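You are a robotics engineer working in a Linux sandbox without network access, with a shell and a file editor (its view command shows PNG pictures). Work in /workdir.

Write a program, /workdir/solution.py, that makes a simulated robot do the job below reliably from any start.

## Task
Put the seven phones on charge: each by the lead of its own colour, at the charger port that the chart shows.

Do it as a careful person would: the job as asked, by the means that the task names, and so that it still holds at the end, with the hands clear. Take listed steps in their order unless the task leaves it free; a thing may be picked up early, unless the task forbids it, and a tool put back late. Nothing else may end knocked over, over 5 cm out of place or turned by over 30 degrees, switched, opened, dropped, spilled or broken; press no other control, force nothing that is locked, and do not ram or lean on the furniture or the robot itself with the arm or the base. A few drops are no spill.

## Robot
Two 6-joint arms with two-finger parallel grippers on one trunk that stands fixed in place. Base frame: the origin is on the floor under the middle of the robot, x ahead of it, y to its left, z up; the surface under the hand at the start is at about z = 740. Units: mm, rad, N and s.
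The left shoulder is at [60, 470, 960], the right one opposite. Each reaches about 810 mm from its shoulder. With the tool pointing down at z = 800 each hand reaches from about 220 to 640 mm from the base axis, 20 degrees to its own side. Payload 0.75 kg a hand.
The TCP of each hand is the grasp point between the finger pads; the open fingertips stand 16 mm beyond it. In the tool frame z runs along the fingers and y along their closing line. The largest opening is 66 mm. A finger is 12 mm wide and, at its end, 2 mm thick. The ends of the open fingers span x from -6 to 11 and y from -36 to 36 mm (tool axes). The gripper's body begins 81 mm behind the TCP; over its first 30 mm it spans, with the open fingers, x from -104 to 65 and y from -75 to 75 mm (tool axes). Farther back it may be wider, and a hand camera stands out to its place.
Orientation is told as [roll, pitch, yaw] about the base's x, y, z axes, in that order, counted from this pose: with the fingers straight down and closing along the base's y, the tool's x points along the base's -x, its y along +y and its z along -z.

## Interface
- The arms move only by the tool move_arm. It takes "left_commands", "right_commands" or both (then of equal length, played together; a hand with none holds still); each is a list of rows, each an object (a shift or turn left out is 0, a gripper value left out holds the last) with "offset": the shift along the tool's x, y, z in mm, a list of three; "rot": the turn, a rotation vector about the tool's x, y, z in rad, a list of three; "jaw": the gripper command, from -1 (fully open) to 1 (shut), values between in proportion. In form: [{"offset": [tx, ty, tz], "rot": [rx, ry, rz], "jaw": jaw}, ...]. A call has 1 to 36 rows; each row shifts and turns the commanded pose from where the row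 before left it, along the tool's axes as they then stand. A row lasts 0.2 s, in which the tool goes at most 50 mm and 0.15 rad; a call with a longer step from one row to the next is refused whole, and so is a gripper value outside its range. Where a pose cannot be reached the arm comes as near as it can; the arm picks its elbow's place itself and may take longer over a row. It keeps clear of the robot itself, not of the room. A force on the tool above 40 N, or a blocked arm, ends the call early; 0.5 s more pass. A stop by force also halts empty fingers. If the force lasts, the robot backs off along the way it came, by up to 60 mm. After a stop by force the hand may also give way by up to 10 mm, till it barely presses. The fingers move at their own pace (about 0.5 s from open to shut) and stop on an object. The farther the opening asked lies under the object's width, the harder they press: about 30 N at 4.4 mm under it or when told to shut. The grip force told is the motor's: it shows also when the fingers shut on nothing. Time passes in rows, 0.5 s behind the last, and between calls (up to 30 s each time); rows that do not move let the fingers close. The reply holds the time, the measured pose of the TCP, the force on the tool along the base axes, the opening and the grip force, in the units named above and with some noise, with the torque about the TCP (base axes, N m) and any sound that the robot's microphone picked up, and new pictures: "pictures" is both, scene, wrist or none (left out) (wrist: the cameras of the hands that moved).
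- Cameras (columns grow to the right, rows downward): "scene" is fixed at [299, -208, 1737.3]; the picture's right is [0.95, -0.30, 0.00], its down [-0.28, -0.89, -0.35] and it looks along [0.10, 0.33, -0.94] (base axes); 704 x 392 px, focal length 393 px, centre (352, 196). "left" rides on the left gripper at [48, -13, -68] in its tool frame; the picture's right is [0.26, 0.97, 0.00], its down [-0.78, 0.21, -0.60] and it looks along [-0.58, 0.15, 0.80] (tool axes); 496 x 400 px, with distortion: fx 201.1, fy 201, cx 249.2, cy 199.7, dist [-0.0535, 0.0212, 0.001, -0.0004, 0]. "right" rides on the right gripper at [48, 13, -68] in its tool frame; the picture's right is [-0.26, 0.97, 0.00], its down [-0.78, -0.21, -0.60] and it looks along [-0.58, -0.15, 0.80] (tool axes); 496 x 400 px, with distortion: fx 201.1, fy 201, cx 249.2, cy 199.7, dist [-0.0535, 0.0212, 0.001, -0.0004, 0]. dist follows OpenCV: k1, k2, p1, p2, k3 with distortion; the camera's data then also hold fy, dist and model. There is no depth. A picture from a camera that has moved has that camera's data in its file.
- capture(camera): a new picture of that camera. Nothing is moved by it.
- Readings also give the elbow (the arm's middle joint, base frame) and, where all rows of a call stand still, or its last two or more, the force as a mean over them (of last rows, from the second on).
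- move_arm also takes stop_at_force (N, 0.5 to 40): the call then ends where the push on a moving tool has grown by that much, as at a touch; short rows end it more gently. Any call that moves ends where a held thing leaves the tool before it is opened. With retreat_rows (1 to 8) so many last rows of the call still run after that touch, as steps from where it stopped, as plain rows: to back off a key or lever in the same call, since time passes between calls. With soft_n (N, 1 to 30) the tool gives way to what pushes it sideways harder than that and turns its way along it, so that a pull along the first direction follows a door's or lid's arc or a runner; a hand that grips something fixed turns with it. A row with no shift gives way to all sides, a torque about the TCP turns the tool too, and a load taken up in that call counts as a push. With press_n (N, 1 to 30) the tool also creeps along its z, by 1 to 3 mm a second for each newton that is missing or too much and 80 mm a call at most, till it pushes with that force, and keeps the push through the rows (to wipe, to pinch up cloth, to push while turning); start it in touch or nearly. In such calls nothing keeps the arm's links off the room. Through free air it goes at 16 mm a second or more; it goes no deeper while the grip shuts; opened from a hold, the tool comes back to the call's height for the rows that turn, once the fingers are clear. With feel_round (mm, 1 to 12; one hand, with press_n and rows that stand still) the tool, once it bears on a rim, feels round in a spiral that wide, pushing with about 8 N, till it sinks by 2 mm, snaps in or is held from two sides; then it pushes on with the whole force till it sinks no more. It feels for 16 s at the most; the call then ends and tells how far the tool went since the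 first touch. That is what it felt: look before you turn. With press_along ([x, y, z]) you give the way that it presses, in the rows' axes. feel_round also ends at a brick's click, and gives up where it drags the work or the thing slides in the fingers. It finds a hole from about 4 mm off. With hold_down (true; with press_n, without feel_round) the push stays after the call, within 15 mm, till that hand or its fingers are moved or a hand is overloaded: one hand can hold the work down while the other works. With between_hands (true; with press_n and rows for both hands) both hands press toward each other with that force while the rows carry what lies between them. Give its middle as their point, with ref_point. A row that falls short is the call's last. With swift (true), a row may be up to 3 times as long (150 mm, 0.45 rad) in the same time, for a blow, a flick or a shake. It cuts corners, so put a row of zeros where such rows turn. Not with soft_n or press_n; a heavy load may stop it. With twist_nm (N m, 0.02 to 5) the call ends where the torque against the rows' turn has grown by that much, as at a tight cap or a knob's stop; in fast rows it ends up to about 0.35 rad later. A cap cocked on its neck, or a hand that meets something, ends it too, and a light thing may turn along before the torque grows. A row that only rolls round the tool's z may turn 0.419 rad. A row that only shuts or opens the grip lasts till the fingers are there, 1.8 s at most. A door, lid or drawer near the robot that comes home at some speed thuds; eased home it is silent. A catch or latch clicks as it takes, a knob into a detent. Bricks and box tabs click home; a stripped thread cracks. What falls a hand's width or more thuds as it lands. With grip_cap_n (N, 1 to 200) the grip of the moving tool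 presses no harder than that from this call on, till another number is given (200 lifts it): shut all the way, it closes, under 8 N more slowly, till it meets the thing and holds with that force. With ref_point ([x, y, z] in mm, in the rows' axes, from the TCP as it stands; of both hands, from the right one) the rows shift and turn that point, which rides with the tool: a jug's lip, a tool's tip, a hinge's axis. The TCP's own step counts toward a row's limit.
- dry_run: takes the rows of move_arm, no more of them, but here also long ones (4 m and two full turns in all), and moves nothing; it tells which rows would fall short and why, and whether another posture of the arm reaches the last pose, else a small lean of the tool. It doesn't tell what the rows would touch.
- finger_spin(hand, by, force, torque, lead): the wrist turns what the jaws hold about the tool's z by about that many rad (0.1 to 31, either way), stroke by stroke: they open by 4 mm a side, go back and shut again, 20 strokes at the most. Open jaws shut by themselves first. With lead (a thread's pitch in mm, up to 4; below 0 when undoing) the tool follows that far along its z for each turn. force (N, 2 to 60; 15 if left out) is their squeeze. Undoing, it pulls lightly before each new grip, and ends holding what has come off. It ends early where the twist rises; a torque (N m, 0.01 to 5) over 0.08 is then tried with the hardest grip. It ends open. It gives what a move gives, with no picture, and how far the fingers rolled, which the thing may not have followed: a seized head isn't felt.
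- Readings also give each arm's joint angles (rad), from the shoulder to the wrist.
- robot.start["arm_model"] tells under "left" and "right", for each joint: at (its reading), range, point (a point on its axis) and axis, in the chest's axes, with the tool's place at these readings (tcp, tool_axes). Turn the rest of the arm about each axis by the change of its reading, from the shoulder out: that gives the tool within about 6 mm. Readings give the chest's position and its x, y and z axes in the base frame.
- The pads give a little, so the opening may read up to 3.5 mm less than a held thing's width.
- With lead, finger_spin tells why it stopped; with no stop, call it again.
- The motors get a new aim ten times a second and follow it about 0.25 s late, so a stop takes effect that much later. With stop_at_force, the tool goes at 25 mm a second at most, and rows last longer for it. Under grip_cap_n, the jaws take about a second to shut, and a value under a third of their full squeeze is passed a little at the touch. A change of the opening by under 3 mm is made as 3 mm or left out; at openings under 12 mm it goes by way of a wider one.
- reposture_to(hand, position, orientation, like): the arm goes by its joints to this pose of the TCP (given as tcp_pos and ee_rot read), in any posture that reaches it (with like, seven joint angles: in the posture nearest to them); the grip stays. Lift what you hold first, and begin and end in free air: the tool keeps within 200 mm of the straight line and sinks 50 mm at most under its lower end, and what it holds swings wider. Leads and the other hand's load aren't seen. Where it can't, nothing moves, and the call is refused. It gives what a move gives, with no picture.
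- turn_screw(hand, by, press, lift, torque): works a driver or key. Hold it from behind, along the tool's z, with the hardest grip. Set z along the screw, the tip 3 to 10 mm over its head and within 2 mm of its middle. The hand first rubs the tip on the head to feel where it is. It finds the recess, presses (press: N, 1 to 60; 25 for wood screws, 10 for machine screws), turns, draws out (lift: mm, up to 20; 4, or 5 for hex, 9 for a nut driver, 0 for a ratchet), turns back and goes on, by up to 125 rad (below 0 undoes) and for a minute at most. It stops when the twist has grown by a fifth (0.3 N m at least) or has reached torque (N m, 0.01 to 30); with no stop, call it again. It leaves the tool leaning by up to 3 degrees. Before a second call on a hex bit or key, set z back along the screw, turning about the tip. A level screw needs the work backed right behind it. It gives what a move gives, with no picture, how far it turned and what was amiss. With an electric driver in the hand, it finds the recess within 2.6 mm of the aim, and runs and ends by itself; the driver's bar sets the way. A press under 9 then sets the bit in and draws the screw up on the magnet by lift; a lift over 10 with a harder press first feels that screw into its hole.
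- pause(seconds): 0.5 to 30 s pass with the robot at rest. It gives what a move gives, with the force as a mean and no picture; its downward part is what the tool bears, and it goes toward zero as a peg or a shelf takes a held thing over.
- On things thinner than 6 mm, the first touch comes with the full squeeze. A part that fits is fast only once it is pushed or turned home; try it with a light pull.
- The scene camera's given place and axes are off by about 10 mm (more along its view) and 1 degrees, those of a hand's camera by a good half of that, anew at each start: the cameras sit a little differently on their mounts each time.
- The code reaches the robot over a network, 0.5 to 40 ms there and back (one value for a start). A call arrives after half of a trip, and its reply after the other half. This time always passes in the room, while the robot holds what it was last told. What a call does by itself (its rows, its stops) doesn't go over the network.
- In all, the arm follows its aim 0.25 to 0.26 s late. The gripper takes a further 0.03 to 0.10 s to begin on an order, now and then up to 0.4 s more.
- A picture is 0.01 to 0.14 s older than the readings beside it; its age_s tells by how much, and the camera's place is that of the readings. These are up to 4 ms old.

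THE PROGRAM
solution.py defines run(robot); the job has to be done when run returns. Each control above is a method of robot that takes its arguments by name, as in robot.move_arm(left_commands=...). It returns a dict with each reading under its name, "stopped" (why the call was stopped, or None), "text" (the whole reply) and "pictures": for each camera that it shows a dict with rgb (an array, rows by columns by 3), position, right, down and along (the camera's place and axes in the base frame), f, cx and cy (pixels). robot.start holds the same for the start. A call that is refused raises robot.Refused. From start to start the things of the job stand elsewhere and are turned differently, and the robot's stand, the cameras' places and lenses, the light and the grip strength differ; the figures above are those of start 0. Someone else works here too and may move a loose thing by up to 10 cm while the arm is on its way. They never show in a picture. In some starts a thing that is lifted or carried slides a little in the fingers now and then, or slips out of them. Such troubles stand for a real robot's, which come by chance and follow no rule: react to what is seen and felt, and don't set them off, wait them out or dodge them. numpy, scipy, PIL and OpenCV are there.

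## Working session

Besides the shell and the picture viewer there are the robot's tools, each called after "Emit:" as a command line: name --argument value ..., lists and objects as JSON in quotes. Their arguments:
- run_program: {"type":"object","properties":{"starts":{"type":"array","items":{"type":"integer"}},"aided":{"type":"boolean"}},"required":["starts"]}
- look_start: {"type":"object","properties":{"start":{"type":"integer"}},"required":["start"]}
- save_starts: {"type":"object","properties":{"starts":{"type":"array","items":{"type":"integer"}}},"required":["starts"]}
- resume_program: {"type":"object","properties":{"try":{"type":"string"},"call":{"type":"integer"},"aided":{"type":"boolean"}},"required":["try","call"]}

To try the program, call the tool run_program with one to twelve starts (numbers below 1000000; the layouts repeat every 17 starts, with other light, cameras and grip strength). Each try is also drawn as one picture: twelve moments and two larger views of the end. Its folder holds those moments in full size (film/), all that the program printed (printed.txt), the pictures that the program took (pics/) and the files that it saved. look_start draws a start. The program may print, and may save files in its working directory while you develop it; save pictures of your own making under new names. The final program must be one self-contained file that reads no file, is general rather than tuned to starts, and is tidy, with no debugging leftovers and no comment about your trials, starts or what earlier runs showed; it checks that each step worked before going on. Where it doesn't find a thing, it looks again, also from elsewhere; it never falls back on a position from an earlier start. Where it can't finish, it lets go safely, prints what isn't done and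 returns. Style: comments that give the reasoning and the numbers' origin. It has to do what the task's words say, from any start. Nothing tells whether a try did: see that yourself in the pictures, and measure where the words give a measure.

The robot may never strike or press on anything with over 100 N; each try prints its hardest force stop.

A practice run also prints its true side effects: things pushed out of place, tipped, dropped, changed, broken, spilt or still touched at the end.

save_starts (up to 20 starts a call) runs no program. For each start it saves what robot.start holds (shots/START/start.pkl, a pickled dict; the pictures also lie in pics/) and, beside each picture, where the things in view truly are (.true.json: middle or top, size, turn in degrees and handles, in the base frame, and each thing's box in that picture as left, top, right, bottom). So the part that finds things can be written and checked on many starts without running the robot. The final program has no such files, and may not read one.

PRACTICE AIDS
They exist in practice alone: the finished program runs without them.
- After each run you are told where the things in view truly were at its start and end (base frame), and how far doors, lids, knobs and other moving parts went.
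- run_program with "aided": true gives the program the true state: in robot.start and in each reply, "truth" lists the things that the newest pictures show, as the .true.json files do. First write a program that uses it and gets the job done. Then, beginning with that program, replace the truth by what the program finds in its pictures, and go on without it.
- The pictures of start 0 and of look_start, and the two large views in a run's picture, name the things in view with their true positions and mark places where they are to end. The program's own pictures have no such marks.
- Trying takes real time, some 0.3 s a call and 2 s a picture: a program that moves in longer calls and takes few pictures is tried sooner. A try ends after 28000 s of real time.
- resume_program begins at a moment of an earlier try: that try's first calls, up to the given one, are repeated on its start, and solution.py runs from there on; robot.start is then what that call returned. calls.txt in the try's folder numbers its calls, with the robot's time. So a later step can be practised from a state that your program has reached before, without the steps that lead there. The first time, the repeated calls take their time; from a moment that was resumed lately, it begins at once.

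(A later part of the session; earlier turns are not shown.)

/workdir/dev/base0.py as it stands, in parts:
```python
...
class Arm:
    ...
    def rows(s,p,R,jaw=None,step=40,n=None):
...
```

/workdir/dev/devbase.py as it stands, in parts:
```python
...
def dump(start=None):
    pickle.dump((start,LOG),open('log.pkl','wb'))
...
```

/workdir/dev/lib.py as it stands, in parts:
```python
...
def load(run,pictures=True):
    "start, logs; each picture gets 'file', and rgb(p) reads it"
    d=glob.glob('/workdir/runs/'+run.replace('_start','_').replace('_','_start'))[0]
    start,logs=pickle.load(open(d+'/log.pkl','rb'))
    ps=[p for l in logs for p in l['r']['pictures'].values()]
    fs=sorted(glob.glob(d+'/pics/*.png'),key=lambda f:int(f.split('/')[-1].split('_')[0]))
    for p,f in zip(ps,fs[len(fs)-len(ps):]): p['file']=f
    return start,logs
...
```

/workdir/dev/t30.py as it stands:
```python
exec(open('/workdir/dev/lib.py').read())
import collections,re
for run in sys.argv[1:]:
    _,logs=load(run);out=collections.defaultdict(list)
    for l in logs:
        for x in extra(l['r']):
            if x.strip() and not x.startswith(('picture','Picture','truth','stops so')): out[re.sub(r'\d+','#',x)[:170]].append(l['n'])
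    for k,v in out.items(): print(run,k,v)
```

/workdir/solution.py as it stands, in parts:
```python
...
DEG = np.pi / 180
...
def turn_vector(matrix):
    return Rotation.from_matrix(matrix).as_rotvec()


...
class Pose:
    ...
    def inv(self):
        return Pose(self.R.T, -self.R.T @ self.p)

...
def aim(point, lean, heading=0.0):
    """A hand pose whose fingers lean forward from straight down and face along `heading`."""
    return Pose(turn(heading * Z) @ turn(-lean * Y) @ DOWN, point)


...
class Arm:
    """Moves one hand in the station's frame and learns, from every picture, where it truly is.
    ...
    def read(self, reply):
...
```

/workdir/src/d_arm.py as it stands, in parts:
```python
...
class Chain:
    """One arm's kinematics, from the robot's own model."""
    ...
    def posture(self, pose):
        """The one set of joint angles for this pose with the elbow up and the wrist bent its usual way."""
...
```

```bash
cd /workdir; sed -n 275,300p src/f_job.py; cp -r src old/src_021; python dev/t30.py 021 2>&1 | tail -40
```

```text
        for k in np.argsort(12 * crowded + snared + way / 120 + 10 * (way < 30)):
            place = Pose(p=places[k])
            if (grip.arm.ease(hand_at(end.plug, place, grip)) > 2
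                    and any(other.arm.ease(hand_at(end.plug, place, other)) > 5 for other in onward)):
                note('  place', place.p, crowded[k], snared[k], way[k])  #dev
                return place
        return None

    # ---- handling them

    def pick(self, end, pose, grip):
        plug, arm = end.plug, self.use(grip.arm)
        hand = hand_at(plug, pose, grip)
        arm.travel(hand.shifted(ROAM_Z * Z), opening=plug.width + 2 * GAP)
        for height, reach in ((50, 10), (16, 5)):
            arm.go(hand.shifted(height * Z), look=True)
            picture = arm.picture()
            arm.locate(picture)
            fit = fit_plug(picture, arm.camera, *end, pose, spread(4, 4, 2, 5 * DEG, 5 * DEG, 6 * DEG), reach)
            note('  aim', fit.share, len(fit.seated), fit.pose.minus(pose) * SC, fit.pose.p)  #dev
            snap(picture, arm.camera, plug, fit.pose)  #dev
            if not shows(picture, arm.camera, *end, fit.pose) or np.linalg.norm(fit.pose.p - pose.p) > 15:
                self.doubted.append((end, middle_of(end, pose)))
                raise Trouble("the plug is not where it was seen")
            if fit.share > 0.45:
                self.seen[end] = pose = fit.pose
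Traceback (most recent call last):
  File "/workdir/dev/t30.py", line 4, in <module>
    _,logs=load(run);out=collections.defaultdict(list)
           ~~~~^^^^^
  File "<string>", line 36, in load
IndexError: list index out of range
```

```bash
cd /workdir; ls runs | tail -20; cat dev/t30.py; cat dev/lib.py; cat dev/mos.py; python dev/mos.py 2 0.9 021_7:
```

```text
020_start2
020_start3
020_start4
020_start5
020_start6
020_start8
021_start0
021_start1
021_start10
021_start11
021_start12
021_start13
021_start2
021_start4
021_start5
021_start6
021_start7
021_start9
022_start2
022_start6
exec(open('/workdir/dev/lib.py').read())
import collections,re
for run in sys.argv[1:]:
    _,logs=load(run);out=collections.defaultdict(list)
    for l in logs:
        for x in extra(l['r']):
            if x.strip() and not x.startswith(('picture','Picture','truth','stops so')): out[re.sub(r'\d+','#',x)[:170]].append(l['n'])
    for k,v in out.items(): print(run,k,v)
import pickle,glob,time,sys
exec(''.join(open(f).read() for f in sorted(glob.glob('/workdir/src/[a-y]_*.py'))))
exec(open('/workdir/dev/devbase.py').read())
def told(r,s): return Pose(Rotation.from_euler('xyz',r[s+'_ee_rot']).as_matrix()@DOWN,r[s+'_tcp_pos'])
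def replay(logs,start,s,cmd=None):
    "yields log entry, commanded pose"
    cmd=cmd or told(start,s)
    for l in logs:
        for row in l['args'].get(s+'_commands',[]): cmd=cmd@Pose(turn(np.round(row.get('rot',[0,0,0]),3)),np.round(row.get('offset',[0,0,0]),1))
        if s+'_commands' in l['args']:
            if l['r']['stopped']: cmd=told(l['r'],s)
            yield l,cmd
class Fake:
    def __init__(s,start): s.start=start;s.n=0
def grid(ims,cols,out='v/a.png'):
    ims=list(ims)
    while len(ims)%cols: ims.append(np.zeros_like(ims[0]))
    cv2.imwrite(out,np.vstack([np.hstack(ims[i:i+cols]) for i in range(0,len(ims),cols)]))
def note(*a): print(*[fmt(x) for x in a])
def views(run,upto=9999):
    "replays the calibration of a Job run; yields (call, arm, picture, log entry)"
    start,logs=load(run)
    arms={s:Arm(Fake(start),s) for s in('left','right')};sh={s:[] for s in arms}
    for l in logs:
        if l['n']>upto: break
        for s,a in arms.items():
            if s+'_commands' not in l['args']: continue
            a.read(l['r'])
            if s not in l['r']['pictures']: continue
            rgb(l['r']['pictures'][s]);p=a.picture();sh[s].append((p,a.opening))
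            if len(sh[s])==2: a.mount=fit_mount(s,sh[s])
            if len(sh[s])>2: a.locate(p,len(sh[s])==3);yield l['n'],a,p,l

def load(run,pictures=True):
    "start, logs; each picture gets 'file', and rgb(p) reads it"
    d=glob.glob('/workdir/runs/'+run.replace('_start','_').replace('_','_start'))[0]
    start,logs=pickle.load(open(d+'/log.pkl','rb'))
    ps=[p for l in logs for p in l['r']['pictures'].values()]
    fs=sorted(glob.glob(d+'/pics/*.png'),key=lambda f:int(f.split('/')[-1].split('_')[0]))
    for p,f in zip(ps,fs[len(fs)-len(ps):]): p['file']=f
    return start,logs
def rgb(p):
    if 'rgb' not in p: p['rgb']=cv2.imread(p['file'])[:,:,::-1].copy()
    return p['rgb']
import sys,glob,cv2,numpy as np
# cols scale run:call,call ... (first mosaic at or after each call)
cols=int(sys.argv[1]);sc=float(sys.argv[2]);ims=[]
for a in sys.argv[3:]:
    r,cs=a.split(':');fs=sorted(glob.glob('/workdir/runs/'+r.replace('_','_start')+'/mos/*.png'))
    for f in (fs if cs=='' else [next((f for f in fs if int(f[-8:-4])>=int(c)),fs[-1]) for c in cs.split(',')]):
        im=cv2.imread(f);cv2.putText(im,r,(100,390),0,.8,(255,255,255),2)
        ims.append(cv2.resize(im,None,fx=sc,fy=sc,interpolation=cv2.INTER_AREA))
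while len(ims)%cols: ims.append(np.zeros_like(ims[0]))
cv2.imwrite('/workdir/v/a.png',np.vstack([np.hstack(ims[i:i+cols]) for i in range(0,len(ims),cols)]))
```

View /workdir/v/a.png

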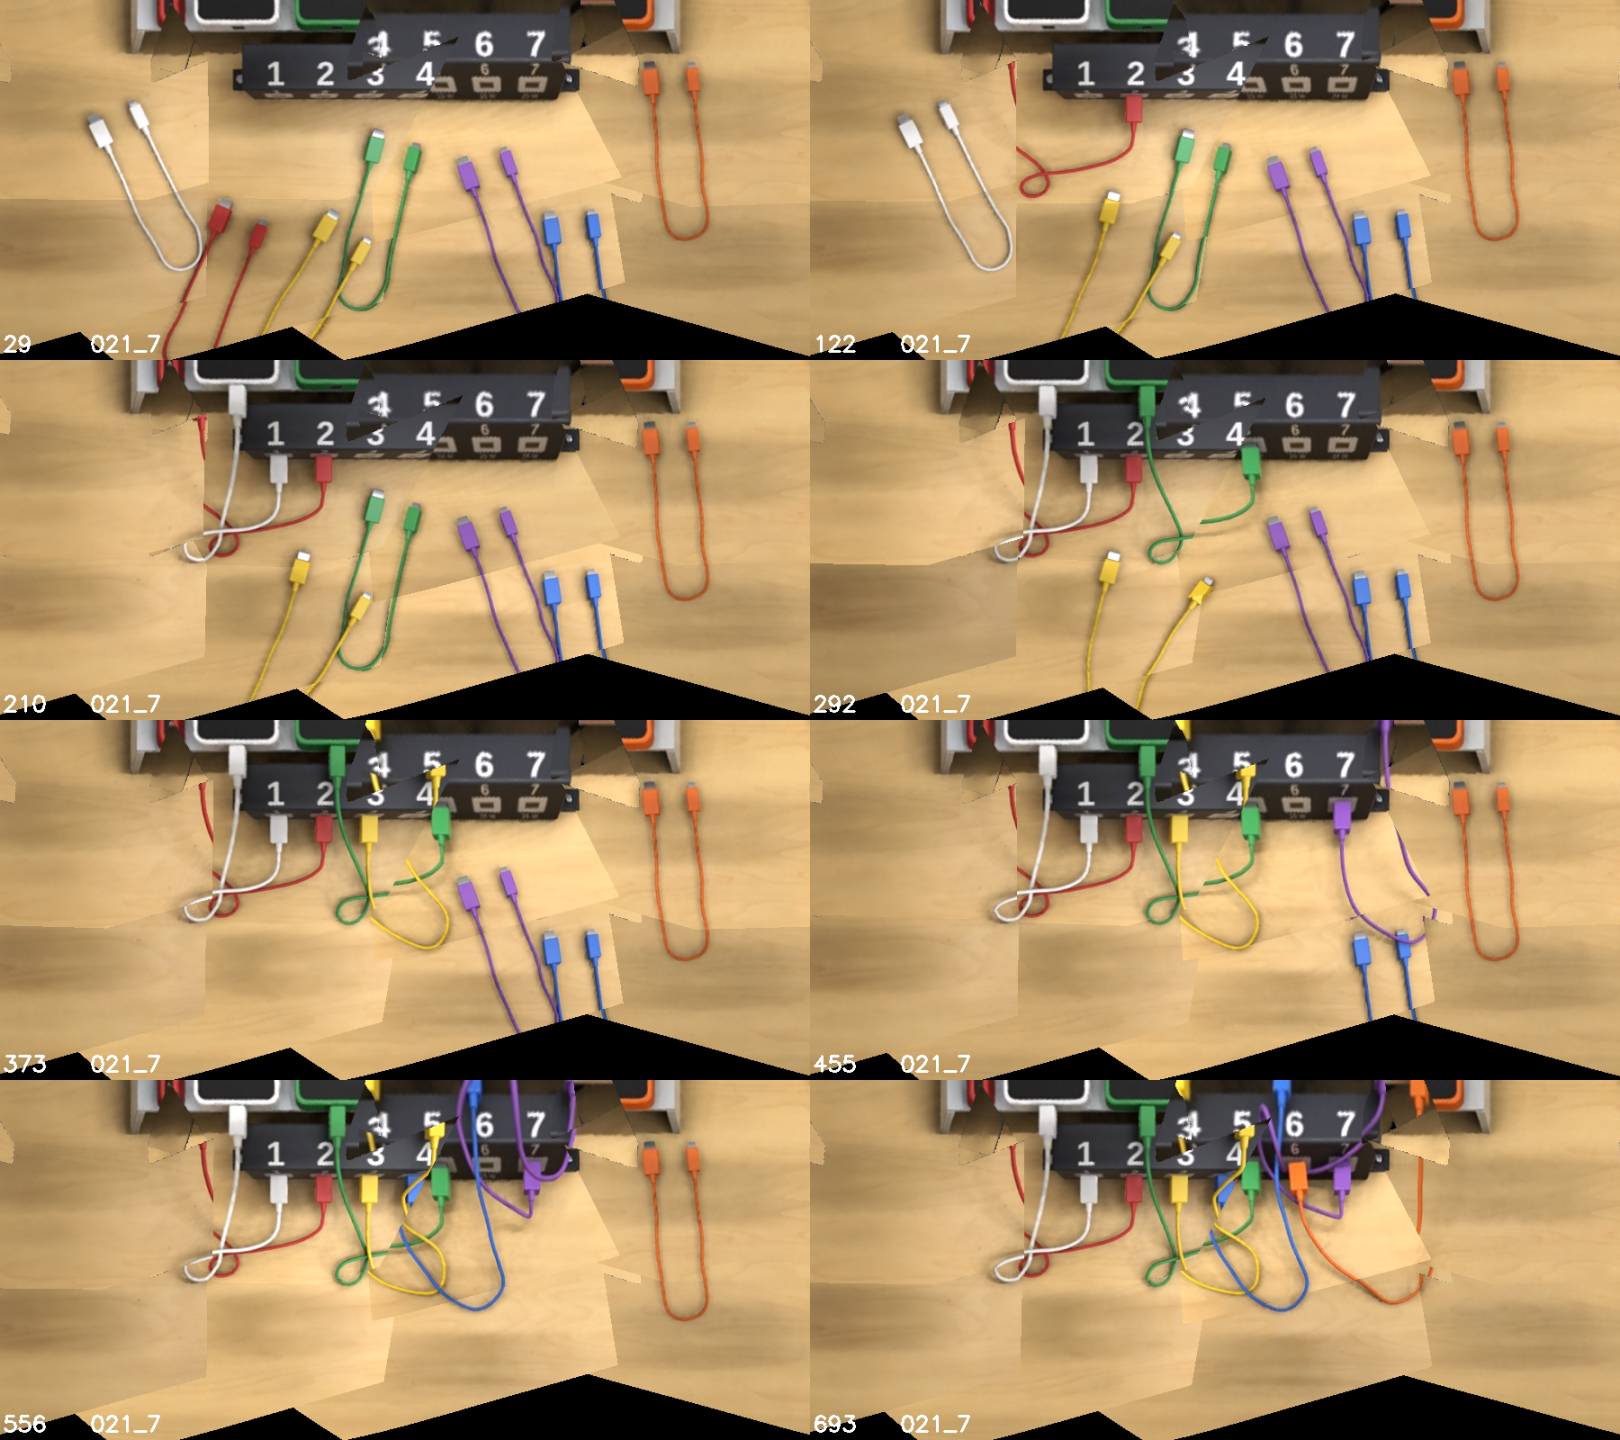

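```bash
cd /workdir; python dev/mos.py 2 0.85 021_0:0 021_1:0 021_2:0 021_4:0 021_5:0 021_6:0 021_9:0 021_10:0 021_11:0 021_12:0 021_13:0; ls dev/sv_*; cat dev/t27.py; cat dev/fake.py
```

```text
dev/sv_020_0.pkl
dev/sv_020_1.pkl
dev/sv_020_2.pkl
dev/sv_020_3.pkl
dev/sv_020_4.pkl
dev/sv_020_5.pkl
dev/sv_020_6.pkl
dev/sv_020_8.pkl
# offline planning on cached survey views
exec(open('/workdir/dev/lib.py').read())
def mosaic(*a): pass
def note(*a):
    if a[0]!='  seen': print(*[fmt(x) for x in a])
out=[]
for run in sys.argv[1:]:
    d=glob.glob('runs/'+run.replace('_','_start'))[0];start=pickle.load(open('shots/%d/start.pkl'%(int(run.split('_')[1])%17),'rb'))
    js=sorted((int(f.split('job')[-1][:-4]),f) for f in glob.glob(d+'/job*.pkl'))
    job=Job(Fake(start));load_job(job,js[0][1]);job.leads={c:np.full(TABLE.shape[:2],.3,np.float32) for c in COLOURS};old=dict(job.seen);job.seen={}
    V=pickle.load(open(f'dev/sv_{run}.pkl','rb'))[-8:]
    class A: pass
    def overlook(spot,h):
        n,side,R,p,data,fingers,wood=V.pop(0);pic=Picture(data);pic.fingers=fingers;pic.balanced=(pic.rgb*WOOD/wood).astype(np.float32);a=A();a.camera=Pose(R,p)
        uv, shown = table_view(pic, a.camera, TABLE, steep=0.6)
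        for colour, cover in job.leads.items(): cover[shown] = sample(lead_likeness(pic, colour), uv[shown]) > 0
        return a,pic
    job.overlook=overlook;t=time.time();job.survey();print(run,len(job.seen),'%.1f s'%(time.time()-t),[(e.colour,e.plug.name,np.linalg.norm(old[e].p-job.seen[e].p).round()) for e in old if e in job.seen and np.linalg.norm(old[e].p-job.seen[e].p)>2],[e for e in old if e not in job.seen])
    print(' cover',[(e.colour,e.plug.name[0],c,round(float(job.covering(c,e)),1)) for e in job.seen for c in COLOURS if c!=e.colour and job.covering(c,e)>.25])
    job.first_of(list(COLOURS))
    im=np.zeros(TABLE.shape,np.uint8)+60
    for c in COLOURS: im[job.leads[c]>.5]=COLOURS[c][::-1]
    out.append(cv2.resize(im[::-1,::-1],None,fx=1.9,fy=1.9,interpolation=0))
grid(out,2)
# smoke test: runs the handling code against an ideal arm with canned pictures
exec(open('/workdir/dev/lib.py').read())
os.makedirs('/tmp/smoke',exist_ok=True)
run,call=sys.argv[1].split(':');start,logs=load(run);d=glob.glob('/workdir/runs/'+run.replace('_','_start'))[0]
js=sorted((int(f.split('job')[-1][:-4]),f) for f in glob.glob(d+'/job*.pkl'));n,f=[j for j in js if j[0]>=int(call)][0]
job=Job(Fake(start));load_job(job,f);l=logs[n-1];side=list(l['r']['pictures'])[0];arm=job.arms[side=='right'];arm.q=None;arm.read(l['r']);rgb(l['r']['pictures'][side]);p=arm.picture()
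os.chdir('/tmp/smoke')
uv, shown = table_view(p, arm.camera, TABLE, steep=0.6)
for colour, cover in job.leads.items(): cover[shown] = sample(lead_likeness(p, colour), uv[shown]) > 0
job.overlook=lambda *a:(arm,p)
for a in job.arms: a.play=lambda rows,look,**o: print('play',len(rows),o)
e=End(sys.argv[2],NARROW);t=time.time();job.tug(e);print(time.time()-t)
job.current='blue';print(job.free_place(e,Grip(arm,.5,15),np.array([-20,0,0])).p,time.time()-t)
print(job.first_of([c for c in COLOURS if job.loose(c)]),job.sequence('red'));job.make_room('orange')
```

View /workdir/v/a.png

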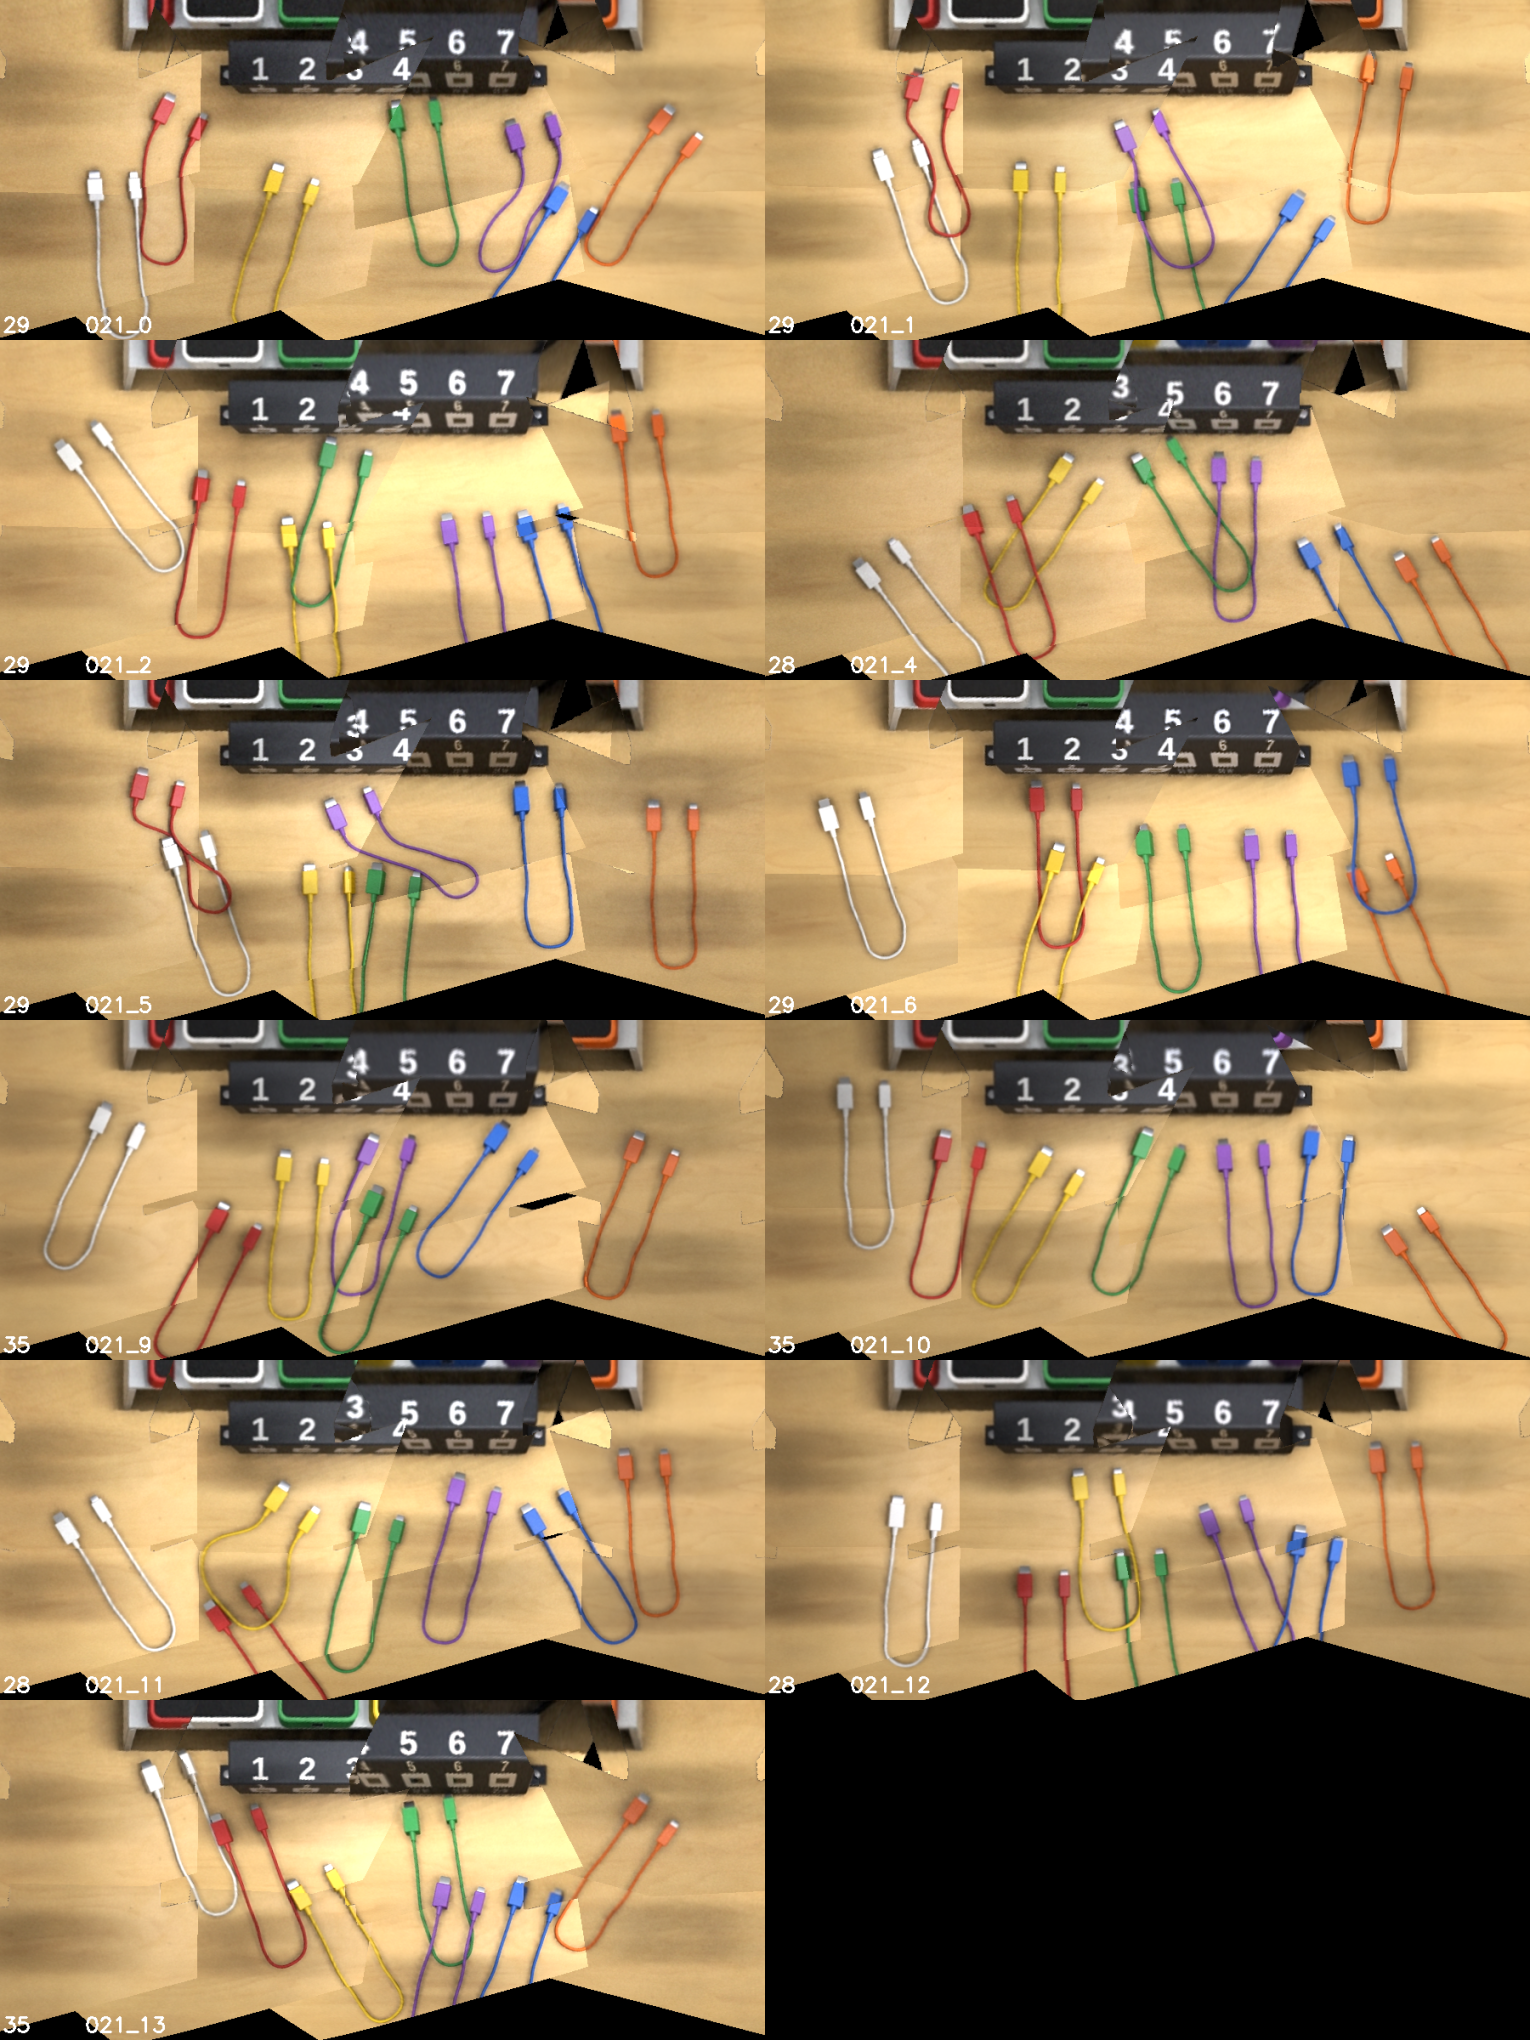

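```bash
cd /workdir; cat > dev/e31.py <<'E'
def run(robot):
    out=[]
    for side in ('left','right'):
        arm=Arm(robot,side);s=arm.sign
        for y in ((-50,0,100,200,300,400) if side=='left' else (-50,50,150)):
          for lean in (0,15,30,40):
            for h in ((-30,0,30) if lean==30 else (0,)):
              for z in ((755,840) if h==0 and lean in (0,30) else (755,)):
                cmd=arm.told;rows=[]
                for x in range(370,159,-10):
                    p=aim([x,y*s,z],lean*DEG,h*DEG);st=cmd.inv()@p;cmd=p
                    rows.append(dict(offset=st.p.round(2).tolist(),rot=turn_vector(st.R).round(4).tolist()))
                try: r=robot.dry_run(**{side+'_commands':rows})
                except robot.Refused as e: r=dict(text='REFUSED '+str(e))
                out.append((side,y,lean,h,z,r))
    pickle.dump(out,open('dry.pkl','wb'))
    print(out[12])
E
cat src/[a-y]_*.py dev/devbase.py dev/e31.py > solution.py
python - <<'E'
exec(open('/workdir/dev/lib.py').read())
import collections
c=collections.Counter()
for r in (0,1,2,4,5,6,7,9,10,11,12,13):
    _,logs=load('021_%d'%r)
    for l in logs: c[l['r'].get('heard')]+=1
print(c)
E
```

```text
Counter({None: 10252, 'snap': 163, 'pop': 11})
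```

Emit:
run_program --starts '[3]' --aided true

```text
start 3: the program ran to its end; ended at 3 s after 72 calls; force stops 0; side effects: none; picture: runs/023_start3/film.png
truly, at the start (base frame, mm): red lead middle [431.0, 340.0, 742.0]; wide red plug middle [521.0, 403.0, 744.0], turned -67.0 degrees; narrow red plug middle [537.0, 359.0, 744.0], turned -67.0 degrees; white lead middle [415.0, 501.0, 742.0]; wide white plug middle [525.0, 498.0, 744.0], turned -104.0 degrees; narrow white plug middle [512.0, 454.0, 744.0], turned -104.0 degrees; green lead middle [332.0, 153.0, 742.0]; wide green plug middle [435.0, 172.0, 744.0], turned -94.0 degrees; narrow green plug middle [442.0, 132.0, 744.0], turned -95.0 degrees; yellow lead middle [374.0, 223.0, 742.0]; wide yellow plug middle [471.0, 279.0, 744.0], turned -67.0 degrees; narrow yellow plug middle [479.0, 236.0, 744.0], turned -73.0 degrees; blue lead middle [409.0, -72.0, 742.0]; wide blue plug middle [511.0, -113.0, 744.0], turned -124.0 degrees; narrow blue plug middle [484.0, -150.0, 744.0], turned -124.0 degrees; purple lead middle [381.0, 38.0, 742.0]
truly, at the end (base frame, mm): red lead middle [431.0, 340.0, 742.0]; wide red plug middle [521.0, 403.0, 744.0], turned -67.0 degrees; narrow red plug middle [537.0, 359.0, 744.0], turned -67.0 degrees; white lead middle [415.0, 501.0, 742.0]; wide white plug middle [525.0, 498.0, 744.0], turned -104.0 degrees; narrow white plug middle [512.0, 454.0, 744.0], turned -104.0 degrees; green lead middle [332.0, 153.0, 742.0]; wide green plug middle [435.0, 172.0, 744.0], turned -94.0 degrees; narrow green plug middle [442.0, 132.0, 744.0], turned -95.0 degrees; yellow lead middle [374.0, 223.0, 742.0]; wide yellow plug middle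 [471.0, 279.0, 744.0], turned -67.0 degrees; narrow yellow plug middle [479.0, 236.0, 744.0], turned -73.0 degrees; blue lead middle [409.0, -72.0, 742.0]; wide blue plug middle [511.0, -113.0, 744.0], turned -124.0 degrees; narrow blue plug middle [484.0, -150.0, 744.0], turned -124.0 degrees; purple lead middle [381.0, 38.0, 742.0]
.0, 742.0], 'corners': [[515.0, 351.0, 744.0], [498.0, 393.0, 744.0], [363.0, 334.0, 742.0], [380.0, 300.0, 742.0]], 'top_z': 744.0}, {'name': 'wide red plug', 'centre': [521.0, 403.0, 744.0], 'size': [17.0, 9.0, 37.0], 'yaw': -67.0, 'tilt': 90, 'foot_top_z': [740.0, 749.0]}, {'name': 'narrow red plug', 'centre': [537.0, 359.0, 744.0], 'size': [13.0, 8.0, 32.0], 'yaw': -67.0, 'tilt': 90, 'foot_top_z': [740.0, 748.0]}, {'name': 'white lead', 'centre': [415.0, 501.0, 742.0], 'corners': [[500.0, 504.0, 744.0], [354.0, 533.0, 742.0], [346.0, 501.0, 742.0], [490.0, 459.0, 744.0]], 'top_z': 744.0}, {'name': 'wide white plug', 'centre': [525.0, 498.0, 744.0], 'size': [17.0, 9.0, 37.0], 'yaw': -104.0, 'tilt': 90, 'foot_top_z': [740.0, 749.0]}, {'name': 'narrow white plug', 'centre': [512.0, 454.0, 744.0], 'size': [13.0, 8.0, 32.0], 'yaw': -104.0, 'tilt': 90, 'foot_top_z': [740.0, 748.0]}, {'name': 'green lead', 'centre': [332.0, 153.0, 742.0], 'corners': [[419.0, 134.0, 744.0], [410.0, 174.0, 744.0], [266.0, 165.0, 742.0], [266.0, 133.0, 742.0]], 'top_z': 744.0}, {'name': 'wide green plug', 'centre': [435.0, 172.0, 744.0], 'size': [17.0, 9.0, 37.0], 'yaw': -94.0, 'tilt': 90, 'foot_top_z': [740.0, 749.0]}, {'name': 'narrow green plug', 'centre': [442.0, 132.0, 744.0], 'size': [13.0, 8.0, 32.0], 'yaw': -95.0, 'tilt': 90, 'foot_top_z': [740.0, 748.0]}, {'name': 'yellow lead', 'centre': [374.0, 223.0, 742.0], 'corners': [[457.0, 229.0, 744.0], [448.0,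 269.0, 744.0], [305.0, 216.0, 742.0], [317.0, 185.0, 742.0]], 'top_z': 744.0}, {'name': 'wide yellow plug', 'centre': [471.0, 279.0, 744.0], 'size': [17.0, 9.0, 37.0], 'yaw': -67.0, 'tilt': 90, 'foot_top_z': [740.0, 749.0]}, {'name': 'narrow yellow plug', 'centre': [479.0, 236.0, 744.0], 'size': [13.0, 8.0, 32.0], 'yaw': -73.0, 'tilt': 90, 'foot_top_z': [740.0, 748.0]}, {'name': 'blue lead', 'centre': [409.0, -72.0, 742.0], 'corners': [[490.0, -98.0, 744.0], [367.0, -22.0, 742.0], [345.0, -52.0, 742.0], [464.0, -137.0, 744.0]], 'top_z': 744.0}, {'name': 'wide blue plug', 'centre': [511.0, -113.0, 744.0], 'size': [17.0, 9.0, 37.0], 'yaw': -124.0, 'tilt': 90, 'foot_top_z': [740.0, 749.0]}, {'name': 'narrow blue plug', 'centre': [484.0, -150.0, 744.0], 'size': [13.0, 8.0, 32.0], 'yaw': -124.0, 'tilt': 90, 'foot_top_z': [740.0, 748.0]}, {'name': 'purple lead', 'centre': [381.0, 38.0, 742.0], 'corners': [[466.0, 37.0, 744.0], [454.0, 81.0, 744.0], [312.0, 36.0, 742.0], [323.0, 2.0, 742.0]], 'top_z': 744.0}], 'pictures': {}})
```

```bash
cd /workdir; python - <<'E'
import pickle,re
out=pickle.load(open('runs/023_start3/dry.pkl','rb'))
print({k:str(v)[:700] for k,v in out[12][5].items() if k!='truth'})
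E
```

```text
{'stopped': 'None', 'text': "left hand would fall short: row 12, 13, 14, 15, 16, 17, 18, 19, 20, 21, 22 (row 12: the arm would meet the robot's body; short by 11.0 mm and 0.0 rad; no clear posture reaches the last pose from here)", 'left hand would fall short': "row 12, 13, 14, 15, 16, 17, 18, 19, 20, 21, 22 (row 12: the arm would meet the robot's body; short by 11.0 mm and 0.0 rad; no clear posture reaches the last pose from here)", 'pictures': '{}'}
```

```bash
cd /workdir; python - <<'E'
exec(open('/workdir/dev/lib.py').read())
import re
out=pickle.load(open('runs/023_start3/dry.pkl','rb'))
start=pickle.load(open('shots/3/start.pkl','rb'))
for side,y,lean,h,z,r in out:
    m=re.search(r'\(row (\d+): ([^;]*);',r['text']);ch=Chain(start,side);s=1 if side=='left' else -1
    if not m: print(side,y,lean,h,z,r['text'][:60]);continue
    x=370-10*(int(m[1])-1);p=aim([x,y*s,z],lean*DEG,h*DEG);q=ch.posture(p)
    print(side,y,lean,h,z,'x',x,m[2][:34],'body',p([0,0,-96])[:2].round(),'wrist',p([0,0,-230]).round(),None if q is None else (q/DEG).round())
E
```

```text
left -50 0 0 755 x 370 the arm would meet the other arm body [370. -50.] wrist [370. -50. 985.] None
left -50 0 0 840 x 370 the arm would meet the other arm body [370. -50.] wrist [ 370.  -50. 1070.] None
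left -50 15 0 755 x 370 the arm would meet the other arm body [345. -50.] wrist [310. -50. 977.] [ 64.  64.  44. -15.  66.  69.]
left -50 30 -30 755 x 260 the arm would meet the robot's bod body [218. -26.] wrist [160.   7. 954.] [ 76.  46.  85. -40.  34.  77.]
left -50 30 0 755 x 260 the arm would meet the robot's bod body [212. -50.] wrist [145. -50. 954.] [ 79.  54.  69. -36.  57.  99.]
left -50 30 0 840 x 370 the arm would meet the other arm body [322. -50.] wrist [ 255.  -50. 1039.] [ 68.  52.  54. -31.  65.  79.]
left -50 30 30 755 x 370 the arm would meet the other arm body [328. -74.] wrist [ 270. -107.  954.] None
left -50 40 0 755 x 270 the arm would meet the robot's bod body [208. -50.] wrist [122. -50. 931.] [ 81.  56.  70. -48.  59. 109.]
left 0 0 0 755 x 220 the arm would meet the robot's bod body [220.   0.] wrist [220.   0. 985.] [71. 45. 81.  0. 54. 71.]
left 0 0 0 840 x 370 the arm would meet the other arm body [370.   0.] wrist [ 370.    0. 1070.] [57. 51. 52.  0. 78. 57.]
left 0 15 0 755 x 250 the arm would meet the robot's bod body [225.   0.] wrist [190.   0. 977.] [ 74.  45.  83. -19.  49.  86.]
left 0 30 -30 755 x 260 the arm would meet the robot's bod body [218.  24.] wrist [160.  57. 954.] [ 75.  40.  99. -49.  28.  86.]
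left 0 30 0 755 x 260 the arm would meet the robot's bod body [212.   0.] wrist [145.   0. 954.] [ 78.  46.  86. -40.  49. 105.]
left 0 30 0 840 x 170 the arm would meet the robot's bod body [122.   0.] wrist [  55.    0. 1039.] [ 89.  34.  89. -35.  62. 107.]
left 0 30 30 755 x 260 the arm would meet the robot's bod body [218. -24.] wrist [160. -57. 954.] [ 78.  54.  68. -30.  71. 121.]
left 0 40 0 755 x 270 the arm would meet the robot's bod body [208.   0.] wrist [122.   0. 931.] [ 80.  48.  86. -53.  52. 117.]
left 100 0 0 755 x 220 the arm would meet the robot's bod body [220. 100.] wrist [220. 100. 985.] [ 67.  32. 108.   0.  40.  67.]
left 100 0 0 840 x 170 the arm would meet the robot's bod body [170. 100.] wrist [ 170.  100. 1070.] [ 73.  18. 110.   0.  52.  73.]
left 100 15 0 755 x 250 the arm would meet the robot's bod body [225. 100.] wrist [190. 100. 977.] [ 70.  32. 110. -25.  36.  89.]
left 100 30 -30 755 x 260 the arm would meet the robot's bod body [218. 124.] wrist [160. 158. 954.] [ 70.  29. 123. -77.  19. 113.]
left 100 30 0 755 x 260 the arm would meet the robot's bod body [212. 100.] wrist [145. 100. 954.] [ 75.  34. 112. -52.  38. 118.]
left 100 30 0 840 x 170 the arm would meet the robot's bod body [122. 100.] wrist [  55.  100. 1039.] [ 88.  19. 115. -39.  52. 115.]
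left 100 30 30 755 x 260 the arm would meet the robot's bod body [218.  76.] wrist [160.  43. 954.] [ 75.  40.  99. -36.  56. 129.]
left 100 40 0 755 x 270 the arm would meet the robot's bod body [208. 100.] wrist [122. 100. 931.] [ 78.  36. 113. -67.  43. 133.]
left 200 0 0 755 x 230 the arm would meet the robot's bod body [230. 200.] wrist [230. 200. 985.] [ 58.  22. 128.   0.  30.  58.]
left 200 0 0 840 x 170 the arm would meet the robot's bod body [170. 200.] wrist [ 170.  200. 1070.] [ 68.   4. 131.   0.  44.  68.]
left 200 15 0 755 x 250 the arm would meet the robot's bod body [225. 200.] wrist [190. 200. 977.] [ 63.  22. 131. -35.  24.  94.]
left 200 30 -30 755 x 260 the arm would meet the robot's bod body [218. 224.] wrist [160. 258. 954.] [  63.   22.  143. -122.   19.  153.]
left 200 30 0 755 x 260 the arm would meet the robot's bod body [212. 200.] wrist [145. 200. 954.] [ 70.  25. 134. -72.  29. 136.]
left 200 30 0 840 x 170 the arm would meet the robot's bod body [122. 200.] wrist [  55.  200. 1039.] [ 88.   6. 137. -45.  45. 122.]
left 200 30 30 755 x 260 the arm would meet the robot's bod body [218. 176.] wrist [160. 142. 954.] [ 70.  29. 123. -45.  44. 138.]
left 200 40 0 755 x 270 the arm would meet the robot's bod body [208. 200.] wrist [122. 200. 931.] [ 73.  28. 135. -86.  38. 153.]
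left 300 0 0 755 x 230 the arm would meet the robot's bod body [230. 300.] wrist [230. 300. 985.] [ 45.  15. 144.   0.  21.  45.]
left 300 0 0 840 x 170 the arm would meet the robot's bod body [170. 300.] wrist [ 170.  300. 1070.] [ 57. -10. 149.   0.  41.  57.]
left 300 15 0 755 x 250 the arm would meet the robot's bod body [225. 300.] wrist [190. 300. 977.] [ 51.  15. 149. -59.  14. 108.]
left 300 30 -30 755 x 370 the arm can't take that pose from  body [328. 324.] wrist [270. 358. 954.] None
left 300 30 0 755 x 260 the arm would meet the robot's bod body [212. 300.] wrist [145. 300. 954.] [  60.   19.  153. -106.   27.  164.]
left 300 30 0 840 x 170 the arm would meet the robot's bod body [122. 300.] wrist [  55.  300. 1039.] [ 87. -10. 157. -48.  42. 126.]
left 300 30 30 755 x 260 the arm would meet the robot's bod body [218. 276.] wrist [160. 242. 954.] [ 63.  22. 143. -63.  34. 151.]
left 300 40 0 755 x 270 the arm would meet the robot's bod body [208. 300.] wrist [122. 300. 931.] None
left 400 0 0 755 x 230 the arm would meet the robot's bod body [230. 400.] wrist [230. 400. 985.] [ 22.  10. 156.   0.  14.  22.]
left 400 0 0 840 x 180 the arm would meet the robot's bod body [180. 400.] wrist [ 180.  400. 1070.] [ 30. -24. 161.   0.  43.  30.]
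left 400 15 0 755 x 250 the arm would meet the robot's bod body [225. 400.] wrist [190. 400. 977.] [  27.   10.  162. -127.    8.  153.]
left 400 30 -30 755 x 300 joint 6 at its end (1 is at the sh body [258. 424.] wrist [200. 458. 954.] None
left 400 30 0 755 x 290 joint 6 at its end (1 is at the sh body [242. 400.] wrist [175. 400. 954.] None
left 400 30 0 840 x 220 the arm would meet the robot's bod body [172. 400.] wrist [ 105.  400. 1039.] [ 49. -28. 171. -56.  27.  98.]
left 400 30 30 755 x 260 the arm would meet the robot's bod body [218. 376.] wrist [160. 342. 954.] [ 47.  18. 159. -98.  29. 174.]
left 400 40 0 755 x 370 joint 6 at its end (1 is at the sh body [308. 400.] wrist [222. 400. 931.] None
right -50 0 0 755 x 370 joint 2 at its end (1 is at the sh body [370.  50.] wrist [370.  50. 985.] None
right -50 0 0 840 x 370 joint 2 at its end (1 is at the sh body [370.  50.] wrist [ 370.   50. 1070.] None
right -50 15 0 755 x 250 the arm would meet the robot's bod body [225.  50.] wrist [190.  50. 977.] [ 75.  53.  66. -17.  58.  84.]
right -50 30 -30 755 x 370 joint 2 at its end (1 is at the sh body [328.  74.] wrist [270. 107. 954.] None
right -50 30 0 755 x 260 the arm would meet the robot's bod body [212.  50.] wrist [145.  50. 954.] [ 79.  54.  69. -36.  57.  99.]
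right -50 30 0 840 x 170 the arm would meet the robot's bod body [122.  50.] wrist [  55.   50. 1039.] [ 89.  43.  72. -33.  68. 102.]
right -50 30 30 755 x 260 the arm would meet the robot's bod body [218.  26.] wrist [160.  -7. 954.] [ 76.  46.  85. -40.  34.  77.]
right -50 40 0 755 x 270 the arm would meet the robot's bod body [208.  50.] wrist [122.  50. 931.] [ 81.  56.  70. -48.  59. 109.]
right 50 0 0 755 x 220 the arm would meet the robot's bod body [220. -50.] wrist [220. -50. 985.] [69. 38. 95.  0. 47. 69.]
right 50 0 0 840 x 180 the arm would meet the robot's bod body [180. -50.] wrist [ 180.  -50. 1070.] [74. 26. 97.  0. 57. 74.]
right 50 15 0 755 x 250 the arm would meet the robot's bod body [225. -50.] wrist [190. -50. 977.] [ 72.  38.  97. -21.  42.  87.]
right 50 30 -30 755 x 250 the arm would meet the robot's bod body [208. -26.] wrist [150.   7. 954.] [ 78.  46.  86. -32.  63. 126.]
right 50 30 0 755 x 260 the arm would meet the robot's bod body [212. -50.] wrist [145. -50. 954.] [ 77.  39. 100. -45.  43. 111.]
right 50 30 0 840 x 170 the arm would meet the robot's bod body [122. -50.] wrist [  55.  -50. 1039.] [ 89.  26. 103. -37.  56. 111.]
right 50 30 30 755 x 260 the arm would meet the robot's bod body [218. -74.] wrist [ 160. -107.  954.] [ 73.  34. 111. -61.  23.  98.]
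right 50 40 0 755 x 270 the arm would meet the robot's bod body [208. -50.] wrist [122. -50. 931.] [ 79.  42. 101. -59.  47. 125.]
right 150 0 0 755 x 220 the arm would meet the robot's bod body [ 220. -150.] wrist [ 220. -150.  985.] [ 63.  27. 119.   0.  35.  63.]
right 150 0 0 840 x 180 the arm would meet the robot's bod body [ 180. -150.] wrist [ 180. -150. 1070.] [ 69.  12. 120.   0.  48.  69.]
right 150 15 0 755 x 250 the arm would meet the robot's bod body [ 225. -150.] wrist [ 190. -150.  977.] [ 67.  27. 121. -29.  29.  91.]
right 150 30 -30 755 x 250 the arm would meet the robot's bod body [ 208. -126.] wrist [150. -93. 954.] [ 74.  34. 112. -39.  50. 134.]
right 150 30 0 755 x 260 the arm would meet the robot's bod body [ 212. -150.] wrist [ 145. -150.  954.] [ 73.  29. 124. -61.  33. 126.]
right 150 30 0 840 x 170 the arm would meet the robot's bod body [ 122. -150.] wrist [  55. -150. 1039.] [ 88.  13. 126. -42.  48. 119.]
right 150 30 30 755 x 260 the arm would meet the robot's bod body [ 218. -174.] wrist [ 160. -208.  954.] [ 67.  25. 133. -99.  18. 132.]
right 150 40 0 755 x 270 the arm would meet the robot's bod body [ 208. -150.] wrist [ 122. -150.  931.] [ 76.  32. 124. -75.  40. 143.]
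```

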